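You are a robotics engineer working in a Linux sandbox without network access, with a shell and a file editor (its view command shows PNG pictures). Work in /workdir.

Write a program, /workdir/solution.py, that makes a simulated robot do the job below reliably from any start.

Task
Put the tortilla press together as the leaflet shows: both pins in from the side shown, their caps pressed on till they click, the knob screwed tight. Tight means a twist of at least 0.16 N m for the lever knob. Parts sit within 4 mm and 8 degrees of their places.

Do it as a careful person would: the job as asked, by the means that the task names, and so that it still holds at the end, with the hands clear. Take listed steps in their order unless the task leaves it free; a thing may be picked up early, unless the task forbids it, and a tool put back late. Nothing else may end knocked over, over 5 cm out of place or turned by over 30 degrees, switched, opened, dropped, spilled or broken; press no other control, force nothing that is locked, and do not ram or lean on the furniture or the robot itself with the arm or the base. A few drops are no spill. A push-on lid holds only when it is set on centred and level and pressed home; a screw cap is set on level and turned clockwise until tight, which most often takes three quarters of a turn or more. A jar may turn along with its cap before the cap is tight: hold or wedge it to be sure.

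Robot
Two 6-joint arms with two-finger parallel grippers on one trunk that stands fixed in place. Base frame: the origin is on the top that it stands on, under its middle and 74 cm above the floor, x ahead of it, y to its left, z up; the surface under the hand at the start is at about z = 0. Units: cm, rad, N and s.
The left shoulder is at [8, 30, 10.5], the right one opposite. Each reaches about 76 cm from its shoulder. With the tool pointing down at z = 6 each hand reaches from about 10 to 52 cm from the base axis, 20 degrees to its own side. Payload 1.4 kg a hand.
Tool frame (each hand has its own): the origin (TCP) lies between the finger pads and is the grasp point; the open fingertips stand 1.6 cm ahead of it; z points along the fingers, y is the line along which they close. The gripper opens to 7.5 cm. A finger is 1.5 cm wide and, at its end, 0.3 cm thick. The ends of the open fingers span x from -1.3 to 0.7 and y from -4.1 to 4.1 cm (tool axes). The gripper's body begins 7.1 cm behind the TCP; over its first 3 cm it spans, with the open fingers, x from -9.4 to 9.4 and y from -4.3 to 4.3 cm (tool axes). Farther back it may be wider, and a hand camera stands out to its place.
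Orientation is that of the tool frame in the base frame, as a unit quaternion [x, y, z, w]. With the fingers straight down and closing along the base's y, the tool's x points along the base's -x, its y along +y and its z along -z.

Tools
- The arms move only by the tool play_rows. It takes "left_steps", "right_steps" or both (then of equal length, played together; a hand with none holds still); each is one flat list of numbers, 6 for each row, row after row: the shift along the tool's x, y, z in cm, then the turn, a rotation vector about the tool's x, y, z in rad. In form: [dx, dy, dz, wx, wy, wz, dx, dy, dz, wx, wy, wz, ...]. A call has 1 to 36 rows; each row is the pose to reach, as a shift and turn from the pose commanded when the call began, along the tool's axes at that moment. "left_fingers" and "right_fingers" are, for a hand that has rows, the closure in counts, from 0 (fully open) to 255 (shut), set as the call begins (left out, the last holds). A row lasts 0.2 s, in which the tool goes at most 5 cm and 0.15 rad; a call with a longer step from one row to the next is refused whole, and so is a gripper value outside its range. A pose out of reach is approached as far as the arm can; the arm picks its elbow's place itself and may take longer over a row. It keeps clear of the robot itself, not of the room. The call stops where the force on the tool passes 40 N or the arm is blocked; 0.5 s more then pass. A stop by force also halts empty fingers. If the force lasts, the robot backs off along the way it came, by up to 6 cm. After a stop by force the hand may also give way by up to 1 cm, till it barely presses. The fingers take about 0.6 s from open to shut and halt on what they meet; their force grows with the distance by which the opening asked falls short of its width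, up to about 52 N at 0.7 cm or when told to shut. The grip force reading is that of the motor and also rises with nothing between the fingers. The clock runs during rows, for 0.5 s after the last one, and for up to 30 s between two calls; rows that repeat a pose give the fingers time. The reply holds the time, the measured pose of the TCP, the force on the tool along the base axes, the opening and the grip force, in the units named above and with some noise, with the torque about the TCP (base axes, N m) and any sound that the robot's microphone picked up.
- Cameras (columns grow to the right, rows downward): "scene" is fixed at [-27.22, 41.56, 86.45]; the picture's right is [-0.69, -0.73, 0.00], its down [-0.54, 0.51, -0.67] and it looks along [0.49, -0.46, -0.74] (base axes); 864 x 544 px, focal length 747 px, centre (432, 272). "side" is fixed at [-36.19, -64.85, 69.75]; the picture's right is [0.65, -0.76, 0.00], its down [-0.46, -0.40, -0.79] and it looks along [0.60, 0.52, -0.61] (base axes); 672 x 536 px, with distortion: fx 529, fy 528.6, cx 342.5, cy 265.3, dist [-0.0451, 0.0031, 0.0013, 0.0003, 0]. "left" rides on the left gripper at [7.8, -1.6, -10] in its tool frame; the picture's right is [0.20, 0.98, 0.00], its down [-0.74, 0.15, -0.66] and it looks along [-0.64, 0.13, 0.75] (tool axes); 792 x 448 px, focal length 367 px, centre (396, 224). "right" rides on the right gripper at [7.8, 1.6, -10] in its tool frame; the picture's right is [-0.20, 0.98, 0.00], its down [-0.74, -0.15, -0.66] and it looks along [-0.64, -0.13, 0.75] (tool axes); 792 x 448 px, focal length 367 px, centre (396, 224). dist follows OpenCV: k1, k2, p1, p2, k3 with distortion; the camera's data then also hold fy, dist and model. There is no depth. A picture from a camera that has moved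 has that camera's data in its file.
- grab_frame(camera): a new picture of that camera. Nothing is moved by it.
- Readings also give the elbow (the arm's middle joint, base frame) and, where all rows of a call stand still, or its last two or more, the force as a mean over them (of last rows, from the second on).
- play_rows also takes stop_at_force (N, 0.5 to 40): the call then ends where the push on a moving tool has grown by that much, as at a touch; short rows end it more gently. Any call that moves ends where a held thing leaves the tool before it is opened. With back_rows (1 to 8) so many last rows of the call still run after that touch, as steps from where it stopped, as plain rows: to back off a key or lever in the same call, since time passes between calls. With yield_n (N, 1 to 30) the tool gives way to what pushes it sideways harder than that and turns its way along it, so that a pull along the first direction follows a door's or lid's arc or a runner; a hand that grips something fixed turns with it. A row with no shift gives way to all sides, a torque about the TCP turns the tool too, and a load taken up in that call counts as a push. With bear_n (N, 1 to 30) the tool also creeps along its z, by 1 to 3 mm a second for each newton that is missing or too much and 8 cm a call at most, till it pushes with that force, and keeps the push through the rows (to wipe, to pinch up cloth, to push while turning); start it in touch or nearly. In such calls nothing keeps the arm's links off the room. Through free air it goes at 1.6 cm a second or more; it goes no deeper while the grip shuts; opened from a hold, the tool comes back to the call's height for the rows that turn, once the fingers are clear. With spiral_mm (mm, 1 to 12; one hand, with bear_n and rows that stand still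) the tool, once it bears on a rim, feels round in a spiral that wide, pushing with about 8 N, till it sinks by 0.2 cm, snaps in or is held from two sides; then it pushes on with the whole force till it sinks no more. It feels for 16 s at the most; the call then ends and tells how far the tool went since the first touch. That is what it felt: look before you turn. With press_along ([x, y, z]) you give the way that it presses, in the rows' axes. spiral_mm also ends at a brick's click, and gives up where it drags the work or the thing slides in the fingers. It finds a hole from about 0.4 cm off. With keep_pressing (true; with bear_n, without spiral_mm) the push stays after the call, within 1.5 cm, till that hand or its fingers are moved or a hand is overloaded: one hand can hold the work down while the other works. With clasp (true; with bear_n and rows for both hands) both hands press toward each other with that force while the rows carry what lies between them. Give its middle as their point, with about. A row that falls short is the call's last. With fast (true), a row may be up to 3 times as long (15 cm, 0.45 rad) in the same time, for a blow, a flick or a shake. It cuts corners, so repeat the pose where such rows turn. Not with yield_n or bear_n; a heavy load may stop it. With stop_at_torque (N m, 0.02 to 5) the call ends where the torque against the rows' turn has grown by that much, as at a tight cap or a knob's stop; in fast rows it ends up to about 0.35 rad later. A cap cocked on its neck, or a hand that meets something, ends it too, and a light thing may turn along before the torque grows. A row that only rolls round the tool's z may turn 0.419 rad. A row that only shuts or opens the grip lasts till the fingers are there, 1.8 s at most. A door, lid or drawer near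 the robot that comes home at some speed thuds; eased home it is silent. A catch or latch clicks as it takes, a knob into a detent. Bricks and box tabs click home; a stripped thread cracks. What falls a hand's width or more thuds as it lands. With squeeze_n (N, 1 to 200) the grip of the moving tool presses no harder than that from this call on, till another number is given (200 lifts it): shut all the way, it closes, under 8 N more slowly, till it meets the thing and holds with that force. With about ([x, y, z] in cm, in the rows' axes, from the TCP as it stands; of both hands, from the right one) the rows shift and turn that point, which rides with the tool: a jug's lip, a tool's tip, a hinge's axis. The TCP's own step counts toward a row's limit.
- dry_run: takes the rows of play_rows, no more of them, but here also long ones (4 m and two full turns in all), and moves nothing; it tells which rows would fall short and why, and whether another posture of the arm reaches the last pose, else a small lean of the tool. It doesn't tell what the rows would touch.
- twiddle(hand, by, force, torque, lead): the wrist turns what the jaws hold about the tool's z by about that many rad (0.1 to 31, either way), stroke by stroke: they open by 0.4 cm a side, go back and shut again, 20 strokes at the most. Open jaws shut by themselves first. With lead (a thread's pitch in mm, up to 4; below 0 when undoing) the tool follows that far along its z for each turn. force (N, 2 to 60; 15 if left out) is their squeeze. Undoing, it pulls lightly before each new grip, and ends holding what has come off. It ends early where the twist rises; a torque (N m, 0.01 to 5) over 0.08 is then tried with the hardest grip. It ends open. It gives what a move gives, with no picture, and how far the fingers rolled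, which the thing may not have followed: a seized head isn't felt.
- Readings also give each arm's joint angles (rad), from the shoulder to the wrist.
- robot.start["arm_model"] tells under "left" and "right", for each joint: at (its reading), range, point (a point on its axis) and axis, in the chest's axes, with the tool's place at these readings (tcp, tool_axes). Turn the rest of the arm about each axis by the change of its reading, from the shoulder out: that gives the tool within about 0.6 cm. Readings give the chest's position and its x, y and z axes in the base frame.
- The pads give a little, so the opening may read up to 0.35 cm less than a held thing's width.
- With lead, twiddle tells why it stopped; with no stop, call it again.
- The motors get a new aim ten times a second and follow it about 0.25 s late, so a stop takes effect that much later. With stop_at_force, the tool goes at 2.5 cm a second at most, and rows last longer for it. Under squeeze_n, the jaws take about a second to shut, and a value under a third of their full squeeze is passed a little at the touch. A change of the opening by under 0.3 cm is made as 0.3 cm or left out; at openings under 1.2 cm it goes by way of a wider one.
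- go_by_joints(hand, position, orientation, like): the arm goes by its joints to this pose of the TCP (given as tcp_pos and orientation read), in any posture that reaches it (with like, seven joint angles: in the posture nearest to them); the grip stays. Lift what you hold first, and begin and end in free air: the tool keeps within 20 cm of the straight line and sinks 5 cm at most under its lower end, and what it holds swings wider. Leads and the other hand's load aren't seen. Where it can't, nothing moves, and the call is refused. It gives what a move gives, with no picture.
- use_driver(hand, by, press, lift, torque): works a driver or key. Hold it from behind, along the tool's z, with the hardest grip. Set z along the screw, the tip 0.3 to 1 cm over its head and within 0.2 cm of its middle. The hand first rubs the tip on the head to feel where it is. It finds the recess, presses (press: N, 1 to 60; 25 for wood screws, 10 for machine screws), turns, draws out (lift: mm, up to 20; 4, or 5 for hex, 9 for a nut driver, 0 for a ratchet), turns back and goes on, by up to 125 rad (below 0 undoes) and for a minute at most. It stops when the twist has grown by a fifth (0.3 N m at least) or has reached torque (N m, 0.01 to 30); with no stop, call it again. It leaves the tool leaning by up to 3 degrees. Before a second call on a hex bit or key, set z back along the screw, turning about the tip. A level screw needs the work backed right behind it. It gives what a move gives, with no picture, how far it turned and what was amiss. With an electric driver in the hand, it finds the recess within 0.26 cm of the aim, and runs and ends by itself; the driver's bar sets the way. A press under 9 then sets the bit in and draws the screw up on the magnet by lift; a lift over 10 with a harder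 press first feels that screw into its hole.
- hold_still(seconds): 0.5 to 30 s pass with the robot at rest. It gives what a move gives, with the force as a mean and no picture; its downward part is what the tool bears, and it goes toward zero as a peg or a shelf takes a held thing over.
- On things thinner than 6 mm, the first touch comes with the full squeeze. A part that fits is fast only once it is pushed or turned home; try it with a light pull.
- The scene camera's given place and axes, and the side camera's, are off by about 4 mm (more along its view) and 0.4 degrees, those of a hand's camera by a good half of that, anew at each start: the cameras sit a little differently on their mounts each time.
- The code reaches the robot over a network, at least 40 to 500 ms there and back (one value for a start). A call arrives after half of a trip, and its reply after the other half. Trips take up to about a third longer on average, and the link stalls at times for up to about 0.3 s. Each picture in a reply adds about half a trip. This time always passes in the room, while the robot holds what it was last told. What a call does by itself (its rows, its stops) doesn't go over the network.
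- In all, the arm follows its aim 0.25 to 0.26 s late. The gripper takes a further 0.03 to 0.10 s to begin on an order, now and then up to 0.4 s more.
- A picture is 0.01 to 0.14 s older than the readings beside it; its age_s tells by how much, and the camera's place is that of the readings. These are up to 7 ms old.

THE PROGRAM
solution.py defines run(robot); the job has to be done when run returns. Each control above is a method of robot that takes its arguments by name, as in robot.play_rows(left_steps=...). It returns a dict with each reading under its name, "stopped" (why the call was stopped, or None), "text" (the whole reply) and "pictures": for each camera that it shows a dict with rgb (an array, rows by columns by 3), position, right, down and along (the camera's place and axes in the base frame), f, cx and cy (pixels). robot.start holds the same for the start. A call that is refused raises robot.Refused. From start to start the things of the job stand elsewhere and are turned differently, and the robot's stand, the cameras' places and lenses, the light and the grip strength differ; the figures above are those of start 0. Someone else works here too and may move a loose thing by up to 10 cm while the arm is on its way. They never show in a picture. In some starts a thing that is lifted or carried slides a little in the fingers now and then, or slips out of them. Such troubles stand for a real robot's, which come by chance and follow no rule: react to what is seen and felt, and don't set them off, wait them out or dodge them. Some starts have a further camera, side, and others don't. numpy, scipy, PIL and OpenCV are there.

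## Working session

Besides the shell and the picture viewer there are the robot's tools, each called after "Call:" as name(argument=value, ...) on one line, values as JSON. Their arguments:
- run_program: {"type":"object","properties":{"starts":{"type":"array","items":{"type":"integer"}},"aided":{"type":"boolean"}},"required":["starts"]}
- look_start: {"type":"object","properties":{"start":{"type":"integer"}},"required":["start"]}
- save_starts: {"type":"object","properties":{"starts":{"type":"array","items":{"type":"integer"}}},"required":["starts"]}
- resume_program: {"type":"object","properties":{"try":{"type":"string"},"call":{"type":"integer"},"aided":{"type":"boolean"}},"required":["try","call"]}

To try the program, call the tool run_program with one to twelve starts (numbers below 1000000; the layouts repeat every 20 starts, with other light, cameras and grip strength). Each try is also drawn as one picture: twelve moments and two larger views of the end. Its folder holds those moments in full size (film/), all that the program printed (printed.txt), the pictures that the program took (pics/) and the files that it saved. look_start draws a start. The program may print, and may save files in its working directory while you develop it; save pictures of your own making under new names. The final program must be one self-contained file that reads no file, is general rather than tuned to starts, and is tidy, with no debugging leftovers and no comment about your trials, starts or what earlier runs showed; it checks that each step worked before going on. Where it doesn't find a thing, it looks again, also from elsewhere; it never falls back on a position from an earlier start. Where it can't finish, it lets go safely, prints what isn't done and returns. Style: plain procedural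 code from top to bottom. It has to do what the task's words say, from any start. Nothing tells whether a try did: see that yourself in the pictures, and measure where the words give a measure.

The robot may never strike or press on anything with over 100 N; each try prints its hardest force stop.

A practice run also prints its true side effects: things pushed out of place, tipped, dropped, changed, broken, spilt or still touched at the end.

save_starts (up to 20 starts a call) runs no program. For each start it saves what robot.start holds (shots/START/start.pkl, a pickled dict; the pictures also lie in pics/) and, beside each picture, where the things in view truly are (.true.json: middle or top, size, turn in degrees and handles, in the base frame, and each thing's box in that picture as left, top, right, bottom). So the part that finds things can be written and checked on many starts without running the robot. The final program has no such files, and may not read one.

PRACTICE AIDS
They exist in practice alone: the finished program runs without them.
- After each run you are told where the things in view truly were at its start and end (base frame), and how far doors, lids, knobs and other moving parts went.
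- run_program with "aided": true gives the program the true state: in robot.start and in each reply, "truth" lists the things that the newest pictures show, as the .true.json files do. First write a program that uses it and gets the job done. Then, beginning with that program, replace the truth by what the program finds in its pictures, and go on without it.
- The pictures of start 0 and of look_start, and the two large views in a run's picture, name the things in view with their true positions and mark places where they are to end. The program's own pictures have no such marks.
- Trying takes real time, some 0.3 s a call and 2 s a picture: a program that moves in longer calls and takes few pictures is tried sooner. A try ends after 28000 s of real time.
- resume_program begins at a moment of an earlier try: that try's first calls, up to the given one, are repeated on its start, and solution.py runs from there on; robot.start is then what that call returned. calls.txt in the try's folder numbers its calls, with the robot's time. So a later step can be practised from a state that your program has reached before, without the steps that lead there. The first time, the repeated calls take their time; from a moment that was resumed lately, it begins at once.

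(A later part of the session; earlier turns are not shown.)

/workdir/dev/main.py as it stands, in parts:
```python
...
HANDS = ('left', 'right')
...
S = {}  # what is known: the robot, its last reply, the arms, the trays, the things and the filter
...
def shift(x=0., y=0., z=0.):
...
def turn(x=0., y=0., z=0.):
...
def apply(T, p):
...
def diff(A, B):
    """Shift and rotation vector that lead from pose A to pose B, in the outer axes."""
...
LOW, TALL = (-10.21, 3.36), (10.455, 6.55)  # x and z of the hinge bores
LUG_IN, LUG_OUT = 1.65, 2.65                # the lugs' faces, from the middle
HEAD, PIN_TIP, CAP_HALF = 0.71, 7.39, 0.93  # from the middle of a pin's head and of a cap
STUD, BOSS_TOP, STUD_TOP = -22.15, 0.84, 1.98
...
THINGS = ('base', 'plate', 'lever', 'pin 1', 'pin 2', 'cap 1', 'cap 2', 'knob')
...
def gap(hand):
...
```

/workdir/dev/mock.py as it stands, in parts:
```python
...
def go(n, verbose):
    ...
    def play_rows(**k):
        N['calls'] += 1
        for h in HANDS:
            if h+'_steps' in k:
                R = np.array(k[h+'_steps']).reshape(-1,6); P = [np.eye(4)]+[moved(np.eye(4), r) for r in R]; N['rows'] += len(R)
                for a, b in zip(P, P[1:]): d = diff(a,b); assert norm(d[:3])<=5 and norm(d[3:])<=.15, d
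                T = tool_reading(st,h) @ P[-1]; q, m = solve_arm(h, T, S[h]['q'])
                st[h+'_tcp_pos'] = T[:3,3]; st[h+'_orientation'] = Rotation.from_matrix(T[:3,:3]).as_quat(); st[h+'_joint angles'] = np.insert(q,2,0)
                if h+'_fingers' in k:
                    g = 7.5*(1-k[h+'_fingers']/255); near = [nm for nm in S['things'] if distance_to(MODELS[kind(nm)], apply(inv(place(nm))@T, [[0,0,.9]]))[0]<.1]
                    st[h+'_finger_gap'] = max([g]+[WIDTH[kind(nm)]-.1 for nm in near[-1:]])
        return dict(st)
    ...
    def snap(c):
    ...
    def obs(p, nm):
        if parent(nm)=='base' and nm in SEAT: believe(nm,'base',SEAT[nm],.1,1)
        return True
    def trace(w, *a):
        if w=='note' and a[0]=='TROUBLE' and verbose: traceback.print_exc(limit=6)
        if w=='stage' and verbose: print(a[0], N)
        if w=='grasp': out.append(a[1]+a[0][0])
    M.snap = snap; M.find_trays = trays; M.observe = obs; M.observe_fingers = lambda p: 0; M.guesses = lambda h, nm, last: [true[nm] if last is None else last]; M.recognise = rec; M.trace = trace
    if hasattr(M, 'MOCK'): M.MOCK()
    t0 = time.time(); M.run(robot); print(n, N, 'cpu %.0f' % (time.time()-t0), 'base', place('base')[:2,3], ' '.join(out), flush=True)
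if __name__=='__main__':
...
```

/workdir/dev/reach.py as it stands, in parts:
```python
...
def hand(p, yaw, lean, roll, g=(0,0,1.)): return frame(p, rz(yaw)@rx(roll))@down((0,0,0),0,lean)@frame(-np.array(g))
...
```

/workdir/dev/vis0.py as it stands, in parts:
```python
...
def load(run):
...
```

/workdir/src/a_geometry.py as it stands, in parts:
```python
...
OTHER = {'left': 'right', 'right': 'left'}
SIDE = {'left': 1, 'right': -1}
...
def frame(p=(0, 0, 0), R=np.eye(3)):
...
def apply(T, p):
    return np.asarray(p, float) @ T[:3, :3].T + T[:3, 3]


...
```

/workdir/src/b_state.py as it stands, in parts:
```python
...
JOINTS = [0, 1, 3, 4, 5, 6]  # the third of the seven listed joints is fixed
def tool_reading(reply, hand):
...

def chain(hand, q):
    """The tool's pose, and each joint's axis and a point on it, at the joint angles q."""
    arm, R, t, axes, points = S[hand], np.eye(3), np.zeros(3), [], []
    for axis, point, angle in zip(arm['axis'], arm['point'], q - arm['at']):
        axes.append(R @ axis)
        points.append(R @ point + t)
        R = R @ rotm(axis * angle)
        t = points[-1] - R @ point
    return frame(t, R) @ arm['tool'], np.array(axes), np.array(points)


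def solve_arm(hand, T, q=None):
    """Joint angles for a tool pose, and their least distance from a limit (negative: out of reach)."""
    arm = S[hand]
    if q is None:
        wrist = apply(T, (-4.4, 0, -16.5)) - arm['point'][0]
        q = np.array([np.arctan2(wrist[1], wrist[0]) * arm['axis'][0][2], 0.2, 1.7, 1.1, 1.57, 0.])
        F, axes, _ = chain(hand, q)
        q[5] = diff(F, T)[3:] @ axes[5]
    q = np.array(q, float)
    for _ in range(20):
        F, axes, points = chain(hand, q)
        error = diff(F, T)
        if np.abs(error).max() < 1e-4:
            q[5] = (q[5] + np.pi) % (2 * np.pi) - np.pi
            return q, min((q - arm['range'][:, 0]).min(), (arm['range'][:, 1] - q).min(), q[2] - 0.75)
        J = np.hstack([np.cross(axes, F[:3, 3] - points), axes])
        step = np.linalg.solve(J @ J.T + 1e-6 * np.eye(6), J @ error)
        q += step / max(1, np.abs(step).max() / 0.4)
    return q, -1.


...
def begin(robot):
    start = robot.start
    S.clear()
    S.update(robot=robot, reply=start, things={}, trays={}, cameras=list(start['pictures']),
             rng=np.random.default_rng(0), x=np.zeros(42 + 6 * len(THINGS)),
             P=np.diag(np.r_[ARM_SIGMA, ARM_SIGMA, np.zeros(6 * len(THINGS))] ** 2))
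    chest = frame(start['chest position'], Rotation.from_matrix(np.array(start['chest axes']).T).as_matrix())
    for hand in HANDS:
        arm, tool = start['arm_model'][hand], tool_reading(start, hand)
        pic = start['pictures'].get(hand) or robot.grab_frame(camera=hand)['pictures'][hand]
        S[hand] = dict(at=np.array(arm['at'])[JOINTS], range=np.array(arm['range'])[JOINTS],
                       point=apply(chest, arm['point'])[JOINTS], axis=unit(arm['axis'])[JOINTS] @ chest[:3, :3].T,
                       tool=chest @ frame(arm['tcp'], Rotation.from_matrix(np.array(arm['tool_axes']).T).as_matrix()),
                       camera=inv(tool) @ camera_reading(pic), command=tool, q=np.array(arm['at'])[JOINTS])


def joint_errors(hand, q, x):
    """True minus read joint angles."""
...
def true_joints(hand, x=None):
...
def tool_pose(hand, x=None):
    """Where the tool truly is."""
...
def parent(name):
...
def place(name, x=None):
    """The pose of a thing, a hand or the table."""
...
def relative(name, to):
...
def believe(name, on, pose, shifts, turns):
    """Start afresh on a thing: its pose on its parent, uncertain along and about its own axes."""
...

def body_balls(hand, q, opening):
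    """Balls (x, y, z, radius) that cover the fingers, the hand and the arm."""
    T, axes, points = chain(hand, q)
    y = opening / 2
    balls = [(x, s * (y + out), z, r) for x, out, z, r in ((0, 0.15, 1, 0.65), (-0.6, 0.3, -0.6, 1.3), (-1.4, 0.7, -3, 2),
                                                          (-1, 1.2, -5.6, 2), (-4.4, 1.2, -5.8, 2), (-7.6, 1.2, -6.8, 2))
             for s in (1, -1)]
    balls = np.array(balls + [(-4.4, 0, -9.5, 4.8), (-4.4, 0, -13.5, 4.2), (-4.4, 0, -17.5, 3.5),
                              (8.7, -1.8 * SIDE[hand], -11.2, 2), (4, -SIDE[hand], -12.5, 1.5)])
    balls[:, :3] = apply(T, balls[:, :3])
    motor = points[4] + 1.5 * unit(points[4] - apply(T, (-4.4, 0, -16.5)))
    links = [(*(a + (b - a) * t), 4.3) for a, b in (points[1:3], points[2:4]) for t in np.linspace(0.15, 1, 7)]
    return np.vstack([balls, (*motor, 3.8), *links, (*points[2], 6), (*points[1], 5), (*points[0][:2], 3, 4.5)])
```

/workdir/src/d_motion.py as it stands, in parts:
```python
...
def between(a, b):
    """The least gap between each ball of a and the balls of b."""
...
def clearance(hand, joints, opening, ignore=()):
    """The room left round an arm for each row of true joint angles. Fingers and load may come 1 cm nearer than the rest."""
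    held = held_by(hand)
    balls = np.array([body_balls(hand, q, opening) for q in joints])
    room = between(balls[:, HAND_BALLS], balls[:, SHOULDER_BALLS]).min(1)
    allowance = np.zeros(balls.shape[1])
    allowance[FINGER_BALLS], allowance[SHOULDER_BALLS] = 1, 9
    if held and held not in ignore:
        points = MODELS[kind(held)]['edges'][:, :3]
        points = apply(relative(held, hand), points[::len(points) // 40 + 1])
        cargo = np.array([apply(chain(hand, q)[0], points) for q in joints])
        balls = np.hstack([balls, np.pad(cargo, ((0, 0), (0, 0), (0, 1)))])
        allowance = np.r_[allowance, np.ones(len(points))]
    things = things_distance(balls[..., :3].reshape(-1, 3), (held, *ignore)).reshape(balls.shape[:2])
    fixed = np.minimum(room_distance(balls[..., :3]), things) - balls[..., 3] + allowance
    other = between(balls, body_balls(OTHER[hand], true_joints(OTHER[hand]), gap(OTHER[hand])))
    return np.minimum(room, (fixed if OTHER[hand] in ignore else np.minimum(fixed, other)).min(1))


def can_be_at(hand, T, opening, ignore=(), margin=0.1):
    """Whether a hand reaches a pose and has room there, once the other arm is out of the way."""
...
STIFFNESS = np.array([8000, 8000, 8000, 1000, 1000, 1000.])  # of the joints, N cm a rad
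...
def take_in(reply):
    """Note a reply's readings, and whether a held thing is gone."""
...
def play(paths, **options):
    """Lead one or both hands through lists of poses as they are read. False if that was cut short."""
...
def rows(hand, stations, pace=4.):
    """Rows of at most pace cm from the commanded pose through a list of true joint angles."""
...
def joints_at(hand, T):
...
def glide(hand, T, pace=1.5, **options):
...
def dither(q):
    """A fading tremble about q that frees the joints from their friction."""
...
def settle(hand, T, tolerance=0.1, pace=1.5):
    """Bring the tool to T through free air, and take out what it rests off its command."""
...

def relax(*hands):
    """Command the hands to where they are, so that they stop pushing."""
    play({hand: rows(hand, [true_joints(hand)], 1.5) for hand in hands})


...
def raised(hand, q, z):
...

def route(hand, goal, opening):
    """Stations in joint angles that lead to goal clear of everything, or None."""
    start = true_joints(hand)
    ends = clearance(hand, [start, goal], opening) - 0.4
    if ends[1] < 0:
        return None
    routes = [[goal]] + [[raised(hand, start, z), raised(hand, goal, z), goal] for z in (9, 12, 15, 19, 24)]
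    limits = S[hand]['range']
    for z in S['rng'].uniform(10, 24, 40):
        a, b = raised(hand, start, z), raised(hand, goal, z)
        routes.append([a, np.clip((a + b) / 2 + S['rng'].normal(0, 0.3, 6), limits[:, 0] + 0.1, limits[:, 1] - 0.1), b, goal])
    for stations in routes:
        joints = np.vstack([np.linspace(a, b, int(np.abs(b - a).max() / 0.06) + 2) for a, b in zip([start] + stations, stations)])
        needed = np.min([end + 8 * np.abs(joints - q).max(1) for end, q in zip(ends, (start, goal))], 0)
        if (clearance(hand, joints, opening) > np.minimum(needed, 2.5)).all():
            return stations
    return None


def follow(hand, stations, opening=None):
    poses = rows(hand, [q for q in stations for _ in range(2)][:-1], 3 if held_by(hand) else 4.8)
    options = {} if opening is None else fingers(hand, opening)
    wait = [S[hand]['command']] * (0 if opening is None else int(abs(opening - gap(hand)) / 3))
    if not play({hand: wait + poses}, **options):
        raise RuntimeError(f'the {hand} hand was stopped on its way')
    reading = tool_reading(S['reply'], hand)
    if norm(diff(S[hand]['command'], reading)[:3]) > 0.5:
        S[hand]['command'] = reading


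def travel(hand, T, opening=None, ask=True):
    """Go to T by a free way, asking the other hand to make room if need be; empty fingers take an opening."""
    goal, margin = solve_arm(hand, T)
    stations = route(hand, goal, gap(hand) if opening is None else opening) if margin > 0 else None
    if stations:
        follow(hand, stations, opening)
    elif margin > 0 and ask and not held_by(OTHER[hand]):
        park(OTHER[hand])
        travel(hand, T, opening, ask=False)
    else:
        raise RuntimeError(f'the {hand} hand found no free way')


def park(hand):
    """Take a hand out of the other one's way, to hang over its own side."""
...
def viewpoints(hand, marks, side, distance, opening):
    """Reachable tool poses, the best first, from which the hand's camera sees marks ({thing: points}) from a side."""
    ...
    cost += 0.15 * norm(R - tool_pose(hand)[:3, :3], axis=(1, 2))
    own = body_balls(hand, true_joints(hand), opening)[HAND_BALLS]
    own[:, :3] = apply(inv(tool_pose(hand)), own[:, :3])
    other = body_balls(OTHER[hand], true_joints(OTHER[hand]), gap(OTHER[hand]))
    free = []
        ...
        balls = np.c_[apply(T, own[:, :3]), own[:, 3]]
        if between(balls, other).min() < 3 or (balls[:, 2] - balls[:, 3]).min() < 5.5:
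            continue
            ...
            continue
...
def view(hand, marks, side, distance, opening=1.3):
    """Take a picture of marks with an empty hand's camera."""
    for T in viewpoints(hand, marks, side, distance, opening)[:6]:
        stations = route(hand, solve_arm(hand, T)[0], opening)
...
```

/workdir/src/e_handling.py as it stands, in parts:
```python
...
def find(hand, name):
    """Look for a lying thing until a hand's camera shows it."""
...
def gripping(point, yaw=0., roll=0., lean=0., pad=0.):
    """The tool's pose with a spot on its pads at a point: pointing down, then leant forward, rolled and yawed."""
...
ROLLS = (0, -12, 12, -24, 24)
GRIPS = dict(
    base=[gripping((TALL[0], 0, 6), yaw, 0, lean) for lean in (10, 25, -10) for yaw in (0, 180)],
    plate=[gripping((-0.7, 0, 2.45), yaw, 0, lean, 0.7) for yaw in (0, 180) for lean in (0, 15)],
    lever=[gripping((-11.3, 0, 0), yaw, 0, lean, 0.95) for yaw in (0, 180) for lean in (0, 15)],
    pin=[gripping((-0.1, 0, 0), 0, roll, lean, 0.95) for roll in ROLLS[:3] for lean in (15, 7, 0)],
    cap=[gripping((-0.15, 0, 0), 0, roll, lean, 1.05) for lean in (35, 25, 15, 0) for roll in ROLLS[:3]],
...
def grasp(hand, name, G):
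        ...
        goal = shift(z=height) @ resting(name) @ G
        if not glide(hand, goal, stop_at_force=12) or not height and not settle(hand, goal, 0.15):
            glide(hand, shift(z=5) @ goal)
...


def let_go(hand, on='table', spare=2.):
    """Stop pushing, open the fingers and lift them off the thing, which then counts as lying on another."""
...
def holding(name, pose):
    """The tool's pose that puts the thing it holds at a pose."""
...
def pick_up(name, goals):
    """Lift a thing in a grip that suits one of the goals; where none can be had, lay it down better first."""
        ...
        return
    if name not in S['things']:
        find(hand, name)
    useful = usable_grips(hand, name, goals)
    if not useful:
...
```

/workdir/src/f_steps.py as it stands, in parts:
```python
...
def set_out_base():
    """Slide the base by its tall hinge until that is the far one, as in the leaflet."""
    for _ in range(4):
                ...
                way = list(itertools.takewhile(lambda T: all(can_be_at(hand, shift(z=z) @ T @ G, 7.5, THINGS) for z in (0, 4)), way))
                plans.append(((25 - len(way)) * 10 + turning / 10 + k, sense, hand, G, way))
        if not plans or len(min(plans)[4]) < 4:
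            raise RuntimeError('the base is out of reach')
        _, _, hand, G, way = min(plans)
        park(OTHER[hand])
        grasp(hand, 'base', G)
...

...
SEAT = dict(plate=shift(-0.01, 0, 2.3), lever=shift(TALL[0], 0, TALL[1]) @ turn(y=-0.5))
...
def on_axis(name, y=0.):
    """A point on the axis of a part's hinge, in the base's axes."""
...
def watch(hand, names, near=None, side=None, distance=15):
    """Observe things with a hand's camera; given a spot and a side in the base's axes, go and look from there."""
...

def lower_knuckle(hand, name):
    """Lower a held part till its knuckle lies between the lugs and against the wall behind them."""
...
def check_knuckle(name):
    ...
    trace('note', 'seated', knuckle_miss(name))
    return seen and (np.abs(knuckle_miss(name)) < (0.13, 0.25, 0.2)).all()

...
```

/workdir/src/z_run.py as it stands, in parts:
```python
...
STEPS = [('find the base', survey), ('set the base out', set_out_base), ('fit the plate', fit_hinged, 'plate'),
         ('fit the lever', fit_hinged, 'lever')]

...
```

```bash
cd /workdir; python3 - <<'EOF'
p='src/e_handling.py'; s=open(p).read()
s=s.replace("base=[gripping((TALL[0], 0, 6), yaw, 0, lean) for lean in (10, 25, -10) for yaw in (0, 180)],","base=[gripping((x, 0, z - 0.2), yaw, 0, lean, 0.3) for lean in (10, 30, -10) for x, z in (LOW, TALL) for yaw in (0, 180)],")
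s=s.replace("not settle(hand, goal, 0.15)","not settle(hand, goal, 0.13 if what in ('pin', 'cap') else 0.3)")
open(p,'w').write(s)
p='src/d_motion.py'; s=open(p).read()
s=s.replace('''def relax(''','''def pushing(hand, T, point, force):
    """The joint angles to command so that the springy arm, held up at T, pushes on a point without tilting."""
    q = joints_at(hand, T)
    _, axes, points = chain(hand, q)
    return q + np.cross(axes, point - points) @ force / STIFFNESS


def relax(''')
s=s.replace("(balls[:, 2] - balls[:, 3]).min() < 5.5","(balls[:, 2] - balls[:, 3]).min() < (6 if opening > 7 else 3)")
open(p,'w').write(s)
p='src/f_steps.py'; s=open(p).read()
s=s.replace('"""Slide the base by its tall hinge until that is the far one, as in the leaflet."""','"""Slide the base by a hinge until the tall one is the far one, as in the leaflet."""')
s=s.replace("(0.13, 0.25, 0.2)","(0.13, 0.3, 0.35)").replace("turning / 10 + k, sense, hand, G, way)","turning / 10 + k, sense, hand, k, way)").replace("""        _, _, hand, G, way = min(plans)
""","""        _, _, hand, k, way = min(plans)
        G = GRIPS['base'][k]
""")
s+='''# ---------------------------------------------------------------- the pins

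PIN_HOME = PIN_TIP - HEAD  # how far a pin's tip is past the first lug's face when its head touches that
FEELING = [(0, 0)] + [(r * np.cos(a), r * np.sin(a)) for r, n in ((0.13, 6), (0.26, 10)) for a in np.arange(n) * 2 * np.pi / n + np.pi / 2]


def pin_seat(name, depth=PIN_HOME, off=(0, 0)):
    """A pin's pose on the base with its tip so deep in the hinge."""
    return shift(*on_axis(name, depth - LUG_OUT - PIN_TIP) + (off[0], 0, off[1])) @ turn(z=90)


def pin_tip(name):
    """Where a pin's tip is from the mouth of its bore, in the base's axes."""
    return apply(relative(name, 'base'), (PIN_TIP, 0, 0)) - on_axis(name, -LUG_OUT)


def rolled(seats):
    return [[place('base') @ T @ turn(x=roll) for T in seats] for roll in ROLLS]


def best_roll(name, seats):
    """The turn of a held round part about its axis that leaves the arm's joints most room at some seats."""
    room = [min(0.45, *(solve_arm(parent(name), holding(name, T))[1] for T in poses)) for poses in rolled(seats)]
    return turn(x=ROLLS[np.argmax(np.array(room) - np.abs(ROLLS) / 200)])


def thread_pin(name):
    """Line a held pin up with its bore, feel for the mouth and slide it through."""
    roll = best_roll(name, [pin_seat(name, -1.5), pin_seat(name, 5.5)])

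    def aim(depth, off=(0, 0)):
        return holding(name, place('base') @ pin_seat(name, depth, off) @ roll)

    travel('right', aim(-2, (0, 1)))
    settle('right', aim(-1.2), 0.2)
    watch('right', ['base', name])
    for side in ((0, 0.5, 1), (-1, 0.1, 0.6)):
        watch('left', ['base', name], on_axis(name, -LUG_OUT), side)
        trace('note', 'tip', pin_tip(name))
    for off in FEELING:
        settle('right', aim(-0.3, off), 0.07)
        play({'right': rows('right', dither(joints_at('right', aim(0.15, off))) + dither(joints_at('right', aim(0.9, off))), 0.3)})
        trace('note', 'feel', np.array(off), pin_tip(name))
        if pin_tip(name)[1] > 0.4:
            break
    else:
        glide('right', aim(-2))
        raise RuntimeError('the pin did not find its bore')
    force, off = 0.5, pin_tip(name)[::2]
    while pin_tip(name)[1] < 5 and force < 8:
        depth, T = pin_tip(name)[1], place(name)
        q = pushing('right', aim(min(depth + 1, 5.5), off), T[:3, 3], force * place('base')[:3, 1])
        play({'right': rows('right', [q] + dither(q), 0.4)})
        force = force + 1.5 if pin_tip(name)[1] < depth + 0.3 else max(0.5, force - 1.5)
        trace('note', 'push', force, pin_tip(name), np.degrees(diff(aim(0), tool_pose('right'))[3:]))
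    relax('right')
    watch('left', ['base', name])
    trace('note', 'in', pin_tip(name))


BACKING = [shift(-HEAD - 0.15) @ turn(y=-tilt) @ gripping((0, 0, 0), yaw, pad=1.6)
           for tilt in (50, 40) for yaw in (-90, 90, -70, 70, -110, 110)]


def backing_pose(name):
    """The shut right fingers' pose, on a pin, in which their tips push on its head."""
    for B in BACKING:
        if all(can_be_at('right', place('base') @ pin_seat(name, depth) @ B, 0, THINGS, 0.25) for depth in (3, PIN_HOME)):
            return B
    raise RuntimeError("the pin's head is out of reach")


def push_pin_home(name):
    B, depth = backing_pose(name), pin_tip(name)[1]
    travel('right', shift(z=2) @ place('base') @ pin_seat(name, depth - 1.5) @ B, 0)
    settle('right', place('base') @ pin_seat(name, depth - 0.6) @ B, 0.2)
    T = place('base') @ pin_seat(name)
    q = pushing('right', T @ B, T[:3, 3], 2 * T[:3, 0])
    play({'right': rows('right', [joints_at('right', T @ B), q] + dither(q), 0.4)})
    trace('note', 'home', diff(T @ B, tool_pose('right')))
    relax('right')


def fit_pin(name):
    pick_up(name, rolled([pin_seat(name, -2), pin_seat(name, 5.5)]))
    thread_pin(name)
    let_go('right', 'base', 1.4)
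    push_pin_home(name)
    believe(name, 'base', pin_seat(name), (0.3, 0.03, 0.03), 0.3)
    glide('right', shift(y=-2, z=2) @ tool_pose('right'))
    watch('left', ['base', name], on_axis(name), (0, 0.3, 1))
    trace('note', 'pin', pin_tip(name))


# ---------------------------------------------------------------- the caps

def cap_seat(name, depth, off=(0, 0)):
    """A cap's pose on the base with the pin's tip so deep in it."""
    return shift(*on_axis(name, PIN_HOME - LUG_OUT + CAP_HALF - depth) + (off[0], 0, off[1])) @ turn(z=-90)


def cap_depth(name):
    return cap_seat(name, 0)[1, 3] - relative(name, 'base')[1, 3]


def fit_cap(name):
    pin, seats = name.replace('cap', 'pin'), [cap_seat(name, -1.5), cap_seat(name, 1.3)]
    pick_up(name, rolled(seats))
    roll = best_roll(name, seats)

    def aim(depth, off=(0, 0)):
        return holding(name, place('base') @ cap_seat(name, depth, off) @ roll)

    travel('left', aim(-2, (0, 1)))
    settle('left', aim(-1), 0.2)
    watch('left', ['base', name])
    for side in ((0, -0.5, 1), (-1, -0.3, 0.6)):
        watch('right', ['base', pin, name], on_axis(name, LUG_OUT + 1), side)
        trace('note', 'cap', diff(cap_seat(name, 0) @ roll, relative(name, 'base')))
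    push_pin_home(pin)
    back = tool_pose('right')
    settle('left', aim(-0.3), 0.07)
    play({'left': rows('left', dither(joints_at('left', aim(0.15))) + dither(joints_at('left', aim(0.9))), 0.3)})
    trace('note', 'cap', diff(cap_seat(name, 0) @ roll, relative(name, 'base')))
    axis, point = place('base')[:3, 1], place(name)[:3, 3]
    for force in (3, 6, 10, 14, 18, 22, 26):
        T = aim(cap_depth(name))
        play({'left': rows('left', [pushing('left', T, point, -force * axis)], 1),
              'right': rows('right', [pushing('right', back, point, force * axis)], 1)})
        trace('note', 'press', force, diff(cap_seat(name, 0) @ roll, relative(name, 'base')), diff(back, tool_pose('right')),
              S['reply']['left_contact_force'], S['reply']['right_contact_force'])
        if 'click' in S['reply']['text']:
            break
    snap('left')
    relax(*HANDS)
    glide('right', shift(y=-2, z=2) @ tool_pose('right'))
    let_go('left', 'base', 1.4)
    watch('left', ['base', pin, name], on_axis(name), (0, 0.3, 1))
    trace('note', 'cap depth', cap_depth(name), pin_tip(pin))


# ---------------------------------------------------------------- the knob

def knob_seat(height, off=(0, 0)):
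    return place('lever') @ shift(STUD + off[0], off[1], BOSS_TOP + height)


def knob_miss():
    return relative('knob', 'lever')[:3, 3] - (STUD, 0, BOSS_TOP)


def fit_knob():
    yaws = range(-180, 180, 15)
    pick_up('knob', [[knob_seat(z) @ turn(z=a) for z in (0, 3)] for a in yaws])
    yaw = max(yaws, key=lambda a: solve_arm('right', holding('knob', knob_seat(2) @ turn(z=a)))[1]
              - 0.2 * abs(solve_arm('right', holding('knob', knob_seat(2) @ turn(z=a)))[0][5]))

    def aim(height, off=(0, 0)):
        return holding('knob', knob_seat(height, off) @ turn(z=yaw))

    travel('right', aim(3))
    settle('right', aim(2), 0.2)
    watch('right', ['knob', 'base', 'lever'])
    for side in ((0, 1, 0.6), (-1, 0.3, 0.6)):
        watch('left', ['base', 'lever', 'knob'], apply(SEAT['lever'], (STUD, 0, 2)), side)
        trace('note', 'knob', knob_miss())
    settle('right', aim(1.45), 0.07)
    play({'right': rows('right', dither(joints_at('right', aim(1))) + dither(joints_at('right', aim(0.5))), 0.3)})
    trace('note', 'knob', knob_miss())
    watch('left', ['lever', 'knob'])
    for _ in range(4):
        take_in(S['robot'].twiddle(hand='right', by=12, torque=0.28, lead=1))
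        S['right']['command'] = tool_reading(S['reply'], 'right')
        trace('note', 'knob', knob_miss(), gap('right'), S['right']['q'])
        snap('left')
        if S['reply']['stopped']:
            break
    let_go('right', 'lever')
    watch('left', ['base', 'lever', 'knob'])
    trace('note', 'knob', knob_miss())


'''
open(p,'w').write(s)
p='src/z_run.py'; s=open(p).read()
s=s.replace("""         ('fit the lever', fit_hinged, 'lever')]""","""         ('fit the first pin', fit_pin, 'pin 1'), ('fit the first cap', fit_cap, 'cap 1'), ('fit the lever', fit_hinged, 'lever'),
         ('fit the second pin', fit_pin, 'pin 2'), ('fit the second cap', fit_cap, 'cap 2'), ('fit the knob', fit_knob)]""")
open(p,'w').write(s)
p='dev/mock.py'; s=open(p).read()
s=s.replace("    if hasattr(M, 'MOCK'): M.MOCK()\n","""    real = M.__dict__.setdefault('real_pushing', M.pushing)
    def push(hand, T, point, force):
        q = real(hand, T, point, force); m = np.minimum(q-S[hand]['range'][:,0], S[hand]['range'][:,1]-q)
        if norm(force)>25: out.append('[%s m%.2f d%.0f c%.1f]' % (hand[0], m.min(), norm(diff(T, chain(hand,q)[0])[:3]), between(*[body_balls(h,true_joints(h),gap(h)) for h in HANDS]).min()))
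        return joints_at(hand, T)
    M.pushing = push
""")
open(p,'w').write(s)
EOF
python3 build.py; cd dev; export OMP_NUM_THREADS=1; (python3 mock.py 0 1 4 9 > ../tmp/a.txt 2>&1 &  python3 mock.py 19 v > ../tmp/b.txt 2>&1; wait); cat ../tmp/a.txt; grep -v "File\|~~\|\^\^" ../tmp/b.txt | cut -c1-100 | tail -75
```

```text
Trouble (set the base out): the grip on the base failed
Trouble (set the base out): the grip on the base failed
Trouble (set the base out): the grip on the base failed
Not done: set the base out, fit the plate, fit the first pin, fit the first cap, fit the lever, fit the second pin, fit the second cap, fit the knob
0 {'pics': 13, 'rows': 179, 'calls': 32} cpu 7 base [ 29.5 -12.2] baser baser baser
Trouble (set the base out): the grip on the base failed
Trouble (set the base out): the grip on the base failed
Trouble (set the base out): the grip on the base failed
Not done: set the base out, fit the plate, fit the first pin, fit the first cap, fit the lever, fit the second pin, fit the second cap, fit the knob
1 {'pics': 13, 'rows': 174, 'calls': 31} cpu 9 base [26.9  8.5] basel basel basel
Trouble (set the base out): the grip on the base failed
Trouble (set the base out): the grip on the base failed
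Trouble (set the base out): the grip on the base failed
Not done: set the base out, fit the plate, fit the first pin, fit the first cap, fit the lever, fit the second pin, fit the second cap, fit the knob
4 {'pics': 13, 'rows': 212, 'calls': 34} cpu 6 base [ 21.3 -10.7] baser baser baser
Trouble (set the base out): the grip on the base failed
Trouble (set the base out): the grip on the base failed
Trouble (set the base out): the grip on the base failed
Not done: set the base out, fit the plate, fit the first pin, fit the first cap, fit the lever, fit the second pin, fit the second cap, fit the knob
9 {'pics': 13, 'rows': 177, 'calls': 31} cpu 7 base [41.1 -5.3] baser baser baser
Traceback (most recent call last):
RuntimeError: the grip on the base failed
Traceback (most recent call last):
RuntimeError: the grip on the base failed
Traceback (most recent call last):
RuntimeError: the grip on the base failed
find the base {'pics': 0, 'rows': 0, 'calls': 0}
   snap right eye-base [-16.1 -12.8  22.6] tcp [28.  -7.6 13. ] z [-0.   0.1 -1. ] q [0.7 0.2 1.5 1.
   snap right eye-base [ 11.7 -12.5  24.2] tcp [44.7 -3.9 16. ] z [ 0.1  0.3 -0.9] q [ 0.6  0.5  1.1
   snap right eye-base [ -6.6 -17.   22.8] tcp [30.  -8.5 13.4] z [-0.   0.1 -1. ] q [ 0.8  0.2  1.5
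   snap left eye-base [-13.2  10.2  23.3] tcp [33.5  7.  14.9] z [ 0.2  0.  -1. ] q [0.8 0.4 1.3 1.3
   snap left eye-base [ 7.8 16.7 23.1] tcp [41.6  8.5 13.8] z [ 0.  -0.1 -1. ] q [ 0.6  0.5  1.2  1.
set the base out {'pics': 7, 'rows': 59, 'calls': 6}
   snap left eye-base [-15.4 -12.3  17.1] tcp [29.  -5.9  8.5] z [ 0.1  0.1 -1. ] q [1.  0.6 1.1 1.4
   snap left eye-base [-15.4 -12.3  14.3] tcp [29.  -5.9  5.7] z [ 0.1  0.1 -1. ] q [1.  0.6 1.3 1.3
Trouble (set the base out): the grip on the base failed
   snap left eye-base [-15.4 -12.3  17.1] tcp [29.  -5.9  8.5] z [ 0.1  0.1 -1. ] q [1.  0.6 1.1 1.4
   snap left eye-base [-15.4 -12.3  14.3] tcp [29.  -5.9  5.7] z [ 0.1  0.1 -1. ] q [1.  0.6 1.3 1.3
Trouble (set the base out): the grip on the base failed
   snap left eye-base [-15.4 -12.3  17.1] tcp [29.  -5.9  8.5] z [ 0.1  0.1 -1. ] q [1.  0.6 1.1 1.4
   snap left eye-base [-15.4 -12.3  14.3] tcp [29.  -5.9  5.7] z [ 0.1  0.1 -1. ] q [1.  0.6 1.3 1.3
Trouble (set the base out): the grip on the base failed
Not done: set the base out, fit the plate, fit the first pin, fit the first cap, fit the lever, fit 
19 {'pics': 13, 'rows': 166, 'calls': 31} cpu 8 base [37.5 -0.2] basel basel basel
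```

```bash
cd /workdir/dev; export OMP_NUM_THREADS=1; sed -i "s/\[\[0,0,.9\]\]))\[0\]<.1\]/[[0,0,.9]]))[0]<(.7 if nm=='base' else .1)]/" mock.py; (python3 mock.py 0 1 > ../tmp/a.txt 2>&1 &  python3 mock.py 19 v > ../tmp/b.txt 2>&1; wait); cat ../tmp/a.txt; grep -v "File\|~~\|\^\^" ../tmp/b.txt | cut -c1-85 | tail -75; tail -1 ../tmp/b.txt
```

```text
Trouble (fit the first pin): the pin cannot be gripped where it lies
Trouble (fit the first pin): the pin cannot be gripped where it lies
Trouble (fit the first pin): the pin cannot be gripped where it lies
Not done: fit the first pin, fit the first cap, fit the lever, fit the second pin, fit the second cap, fit the knob
0 {'pics': 20, 'rows': 389, 'calls': 45} cpu 21 base [27.  -4.8] baser platel
Trouble (fit the first pin): the pin was not found
Trouble (fit the first pin): the pin was not found
Trouble (fit the first pin): the pin was not found
Not done: fit the first pin, fit the first cap, fit the lever, fit the second pin, fit the second cap, fit the knob
1 {'pics': 19, 'rows': 394, 'calls': 45} cpu 28 base [27.   4.1] basel platel
Traceback (most recent call last):
RuntimeError: the pin was not found
Traceback (most recent call last):
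RuntimeError: the pin was not found
Traceback (most recent call last):
RuntimeError: the pin was not found
find the base {'pics': 0, 'rows': 0, 'calls': 0}
   snap right eye-base [-16.1 -12.8  22.6] tcp [28.  -7.6 13. ] z [-0.   0.1 -1. ] q 
   snap right eye-base [ 11.7 -12.5  24.2] tcp [44.7 -3.9 16. ] z [ 0.1  0.3 -0.9] q 
   snap right eye-base [ -6.6 -17.   22.8] tcp [30.  -8.5 13.4] z [-0.   0.1 -1. ] q 
   snap left eye-base [-13.2  10.2  23.3] tcp [33.5  7.  14.9] z [ 0.2  0.  -1. ] q [
   snap left eye-base [ 7.8 16.7 23.1] tcp [41.6  8.5 13.8] z [ 0.  -0.1 -1. ] q [ 0.
set the base out {'pics': 7, 'rows': 59, 'calls': 6}
   snap left eye-base [-15.4 -12.3  17.1] tcp [29.  -5.9  8.5] z [ 0.1  0.1 -1. ] q [
   snap left eye-base [-15.4 -12.3  14.3] tcp [29.  -5.9  5.7] z [ 0.1  0.1 -1. ] q [
   snap left eye-base [-8.2 12.8 25.1] tcp [23.1  5.  15.8] z [ 0.1 -0.1 -1. ] q [ 1.
fit the plate {'pics': 10, 'rows': 153, 'calls': 19}
   snap left eye-base [ 5.5 34.3 23.8] tcp [38.3 31.7 12.7] z [ 0.2  0.4 -0.9] q [ 0.
   snap left eye-base [ 6.3 29.9 18.6] tcp [41.1 31.5  8.5] z [ 0.  0. -1.] q [-0.   
   snap left eye-base [ 6.3 29.9 15.8] tcp [41.1 31.5  5.7] z [ 0.  0. -1.] q [-0.   
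   snap left eye-base [ 6.3 29.9 18.1] tcp [41.1 31.5  8. ] z [ 0.  0. -1.] q [-0.   
   snap left eye-base [-8.1 -1.6 21.9] tcp [26.7  0.  11.7] z [ 0. -0. -1.] q [0.9 0.
   snap right eye-base [-15.4 -13.   20.3] tcp [ 8.4 -3.9 11.8] z [-0.2  0.1 -1. ] q 
   snap right eye-base [-22.5  -7.4  14.8] tcp [10.7  0.4  6.6] z [ 0.3  0.1 -1. ] q 
   snap right eye-base [-22.5  -7.4  14.8] tcp [10.7  0.4  6.6] z [ 0.3  0.1 -1. ] q 
   snap right eye-base [-13.8  -6.2  22.3] tcp [13.1  0.3 11.3] z [ 0.3 -0.1 -1. ] q 
fit the first pin {'pics': 19, 'rows': 381, 'calls': 43}
Trouble (fit the first pin): the pin was not found
Trouble (fit the first pin): the pin was not found
Trouble (fit the first pin): the pin was not found
Not done: fit the first pin, fit the first cap, fit the lever, fit the second pin, fi
19 {'pics': 19, 'rows': 381, 'calls': 43} cpu 30 base [27.  0.] basel platel
19 {'pics': 19, 'rows': 381, 'calls': 43} cpu 30 base [27.  0.] basel platel
```

```bash
cd /workdir; python3 - <<'EOF'
p='src/b_state.py'; s=open(p).read()
a=s.index('def chain('); b=s.index('def solve_arm')
s=s[:a]+'''def chain(hand, q):
    """The tool's pose, and each joint's axis and a point on it, for one or many rows of joint angles."""
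    arm = S[hand]
    angles = (np.asarray(q) - arm['at'])[..., None, None]
    turns = np.eye(4) + np.sin(angles) * arm['twist'] + (1 - np.cos(angles)) * (arm['twist'] @ arm['twist'])
    T = np.stack(list(itertools.accumulate(np.moveaxis(turns, -3, 0), np.matmul)), -3)
    axes, points = [(T[..., :3, :3] @ arm[key][..., None])[..., 0] for key in ('axis', 'point')]
    return T[..., 5, :, :] @ arm['tool'], axes, points + T[..., :3, 3]


'''+s[b:]
s=s.replace("""q=np.array(arm['at'])[JOINTS])
""","""q=np.array(arm['at'])[JOINTS])
        S[hand]['twist'] = np.array([frame(np.cross(p, a), np.cross(np.eye(3), a)) - np.diag([0, 0, 0, 1])
                                     for a, p in zip(S[hand]['axis'], S[hand]['point'])])
""")
a=s.index('def body_balls(')
s=s[:a]+'''def body_balls(hand, q, opening):
    """Balls (x, y, z, radius) that cover the fingers, the hand and the arm, for one or many rows of joint angles."""
    T, _, joints = chain(hand, q)
    finger = (0, 0.15, 1, 0.65), (-0.6, 0.3, -0.6, 1.3), (-1.4, 0.7, -3, 2), (-1, 1.2, -5.6, 2), (-4.4, 1.2, -5.8, 2), (-7.6, 1.2, -6.8, 2)
    tool = np.array([(x, s * (opening / 2 + y), z, r) for x, y, z, r in finger for s in (1, -1)]
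                    + [(8.7, -1.8 * SIDE[hand], -11.2, 2), (4, -SIDE[hand], -12.5, 1.5),
                       (-4.4, 0, -9.5, 4.8), (-4.4, 0, -13.5, 4.2), (-4.4, 0, -17.5, 3.5)])
    e = np.eye(6)
    links = [e[k] + (e[k + 1] - e[k]) * t for k in (1, 2) for t in np.linspace(0.15, 1, 7)]
    centres = np.concatenate([apply(T, tool[:, :3]), np.array([e[4], *links, e[2], e[1], e[0]]) @ joints], -2)
    centres[..., 17, :] += 0.35 * (centres[..., 17, :] - centres[..., 16, :])
    radii = np.r_[tool[:, 3], 3.8, [4.3] * 14, 6, 5, 5]
    return np.concatenate([centres, np.broadcast_to(radii[:, None], centres[..., :1].shape)], -1)


'''
open(p,'w').write(s)
p='src/a_geometry.py'; s=open(p).read()
s=s.replace("    return np.asarray(p, float) @ T[:3, :3].T + T[:3, 3]","    return np.asarray(p, float) @ np.swapaxes(T[..., :3, :3], -1, -2) + (T[:3, 3] if T.ndim == 2 else T[:, None, :3, 3])")
open(p,'w').write(s)
p='src/d_motion.py'; s=open(p).read()
s=s.replace("balls = np.array([body_balls(hand, q, opening) for q in joints])","balls = body_balls(hand, joints, opening)").replace("cargo = np.array([apply(chain(hand, q)[0], points) for q in joints])","cargo = apply(chain(hand, joints)[0], points)")
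a=s.index('def route('); b=s.index('def follow(')
s=s[:a]+'''def route(hand, goal, opening):
    """Stations in joint angles that lead to goal clear of everything, or None: direct, raised, or found by random trees."""
    start, limits, rng = true_joints(hand), S[hand]['range'], S['rng']
    ends = clearance(hand, [start, goal], opening) - 0.4

    def free(*stations):
        joints = np.vstack([np.linspace(a, b, int(np.abs(b - a).max() / 0.04) + 2) for a, b in zip(stations, stations[1:])])
        needed = np.min([end + 8 * np.abs(joints - q)[:, :5].max(1) for end, q in zip(ends, (start, goal))], 0)
        return (clearance(hand, joints, opening) > np.minimum(needed, 2.5)).all()

    if ends[1] < 0:
        return None
    if free(start, goal):
        return [goal]
    for z in (9, 12, 15, 19):
        stations = [raised(hand, start, z), raised(hand, goal, z), goal]
        if free(start, *stations):
            return stations
    trees = [[start]], [[goal]]
    for k in range(300):
        path = trees[k % 2][rng.integers(len(trees[k % 2]))]
        q = np.clip(path[-1] + rng.normal(0, 0.25, 6) - (0, 0.1, 0, 0, 0, 0), limits[:, 0] + 0.1, limits[:, 1] - 0.1)
        if q[2] > 0.8 and free(path[-1], q):
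            trees[k % 2].append(path + [q])
            meeting = min(trees[1 - k % 2], key=lambda other: norm((other[-1] - q)[:4]))
            if free(q, meeting[-1]):
                stations = (path + [q] + meeting[::-1])[::1 - 2 * (k % 2)]
                for j in range(len(stations) - 2, 0, -1):
                    if free(stations[j - 1], stations[j + 1]):
                        del stations[j]
                return stations[1:]
    return None


'''+s[b:]
s=s.replace("for T in viewpoints(hand, marks, side, distance, opening)[:6]:","for T in viewpoints(hand, marks, side, distance, opening)[:9:3]:")
open(p,'w').write(s)
p='src/e_handling.py'; s=open(p).read()
s=s.replace("""    if name not in S['things']:
        find(hand, name)
    useful""","""    park(OTHER[hand])
    if name not in S['things']:
        find(hand, name)
    useful""")
open(p,'w').write(s)
p='src/f_steps.py'; s=open(p).read()
s=s.replace("""    park(OTHER[hand])
    lower_knuckle""","    lower_knuckle")
open(p,'w').write(s)
EOF
python3 build.py; cd dev; export OMP_NUM_THREADS=1; cat > t_reach.py <<'EOF'
from t_find import *
np.set_printoptions(precision=2, linewidth=200)
s = pickle.load(open(f'../shots/19/start.pkl','rb')); begin(types.SimpleNamespace(start=s)); S['trays']={'left':shift(31.2,19.5),'right':shift(30.8,-41)}
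h='right'
for B in (shift(35,-49.8,1.3)@turn(z=91), shift(41,-49.8,1.3)@turn(z=91), shift(40,-44,1.3)@turn(z=90)):
  for lean in (15,7,0):
    print(lean,[ '%.2f/%.1f'%(solve_arm(h,B@G)[1], clearance(h,[solve_arm(h,B@G)[0]],4.3,HANDS)[0]) for roll in (-24,-12,0,12,24) for G in [gripping((0,0,0),0,roll,lean,1)]], solve_arm(h,B@gripping((0,0,0),0,0,lean,1))[0])
h='left';S['trays']={'left':shift(36.2,39.5),'right':shift(35.8,-21)}
for B in (shift(24,y,1.3)@turn(z=-90) for y in (28.5,33.5,38.5)):
  for lean in (35,25,15,0):
    print(lean,[ '%.2f/%.1f'%(solve_arm(h,B@G)[1], clearance(h,[solve_arm(h,B@G)[0]],4.3,HANDS)[0]) for roll in (-24,-12,0,12,24) for G in [gripping((0,0,0),0,roll,lean,1)]], solve_arm(h,B@gripping((0,0,0),0,0,lean,1))[0])
EOF
python3 t_reach.py
```

```text
15 ['-0.31/-1.5', '-0.23/-1.4', '-0.15/-1.4', '-0.07/-1.4', '-0.08/-1.3'] [-0.61  0.41  1.72  1.17  1.36 -2.21]
7 ['-0.20/-0.0', '-0.14/0.0', '-0.08/0.0', '-0.01/0.1', '0.03/0.1'] [-0.55  0.33  1.83  1.04  1.47 -2.14]
0 ['-0.11/0.3', '-0.07/0.8', '-0.02/1.3', '0.04/0.8', '0.10/0.3'] [-0.49  0.28  1.91  0.94  1.57 -2.08]
15 ['-0.18/-1.5', '-0.13/-1.4', '-0.07/-1.4', '0.00/-1.4', '-0.33/-1.3'] [-0.52  0.59  1.44  1.24  1.35 -2.13]
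7 ['-0.08/-0.0', '-0.04/0.0', '0.00/0.0', '0.06/0.1', '-0.18/0.1'] [-0.47  0.52  1.55  1.12  1.46 -2.06]
0 ['-0.00/0.3', '0.02/0.8', '0.06/1.2', '0.10/0.8', '-0.08/0.3'] [-0.42  0.48  1.64  1.02  1.57 -2.  ]
15 ['-0.01/-0.1', '0.03/0.8', '0.08/1.3', '0.13/0.8', '-0.15/0.3'] [-0.4   0.45  1.66  1.14  1.33 -1.98]
7 ['0.09/0.3', '0.12/0.8', '0.15/1.3', '0.19/0.8', '-0.07/0.3'] [-0.33  0.4   1.73  1.05  1.46 -1.91]
0 ['0.17/0.3', '0.19/0.8', '0.21/1.3', '0.24/0.8', '0.00/0.3'] [-0.28  0.37  1.79  0.98  1.57 -1.85]
35 ['0.22/0.3', '0.23/0.8', '0.16/1.3', '0.08/0.8', '-0.03/0.3'] [-0.27 -0.18  2.44  1.07  0.99 -1.9 ]
25 ['0.26/0.3', '0.39/0.8', '0.37/1.2', '0.34/0.8', '0.28/0.3'] [-0.11 -0.26  2.46  1.    1.14 -1.69]
15 ['0.29/0.3', '0.44/0.8', '0.56/1.2', '0.43/0.8', '0.27/0.3'] [ 0.07 -0.3   2.47  0.95  1.31 -1.5 ]
0 ['0.30/0.3', '0.46/0.8', '0.60/1.0', '0.45/0.8', '0.29/0.3'] [ 0.32 -0.24  2.45  0.93  1.57 -1.25]
35 ['0.11/0.3', '0.01/0.8', '-0.11/1.2', '-0.25/0.8', '-0.45/0.3'] [-0.51 -0.05  2.34  1.18  1.05 -2.17]
25 ['0.20/0.3', '0.16/0.8', '0.09/1.3', '-0.02/0.8', '-0.15/0.3'] [-0.37 -0.18  2.4   1.09  1.17 -1.97]
15 ['0.25/0.3', '0.31/0.8', '0.27/1.2', '0.22/0.8', '0.15/0.3'] [-0.21 -0.26  2.44  1.01  1.31 -1.79]
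0 ['0.30/0.3', '0.45/0.8', '0.54/1.2', '0.41/0.8', '0.26/0.3'] [ 0.05 -0.28  2.48  0.94  1.57 -1.52]
35 ['-0.03/0.3', '-0.16/0.8', '-0.31/1.3', '-0.48/0.8', '-0.69/0.3'] [-0.7   0.08  2.22  1.27  1.11 -2.37]
25 ['0.08/0.3', '-0.03/0.8', '-0.14/1.2', '-0.29/0.8', '-0.47/0.3'] [-0.59 -0.05  2.3   1.15  1.21 -2.2 ]
15 ['0.18/0.3', '0.11/0.8', '0.02/1.3', '-0.09/0.8', '-0.22/0.3'] [-0.46 -0.17  2.37  1.05  1.34 -2.04]
0 ['0.30/0.3', '0.31/0.8', '0.26/1.2', '0.22/0.8', '0.16/0.3'] [-0.22 -0.26  2.47  0.94  1.57 -1.8 ]
```

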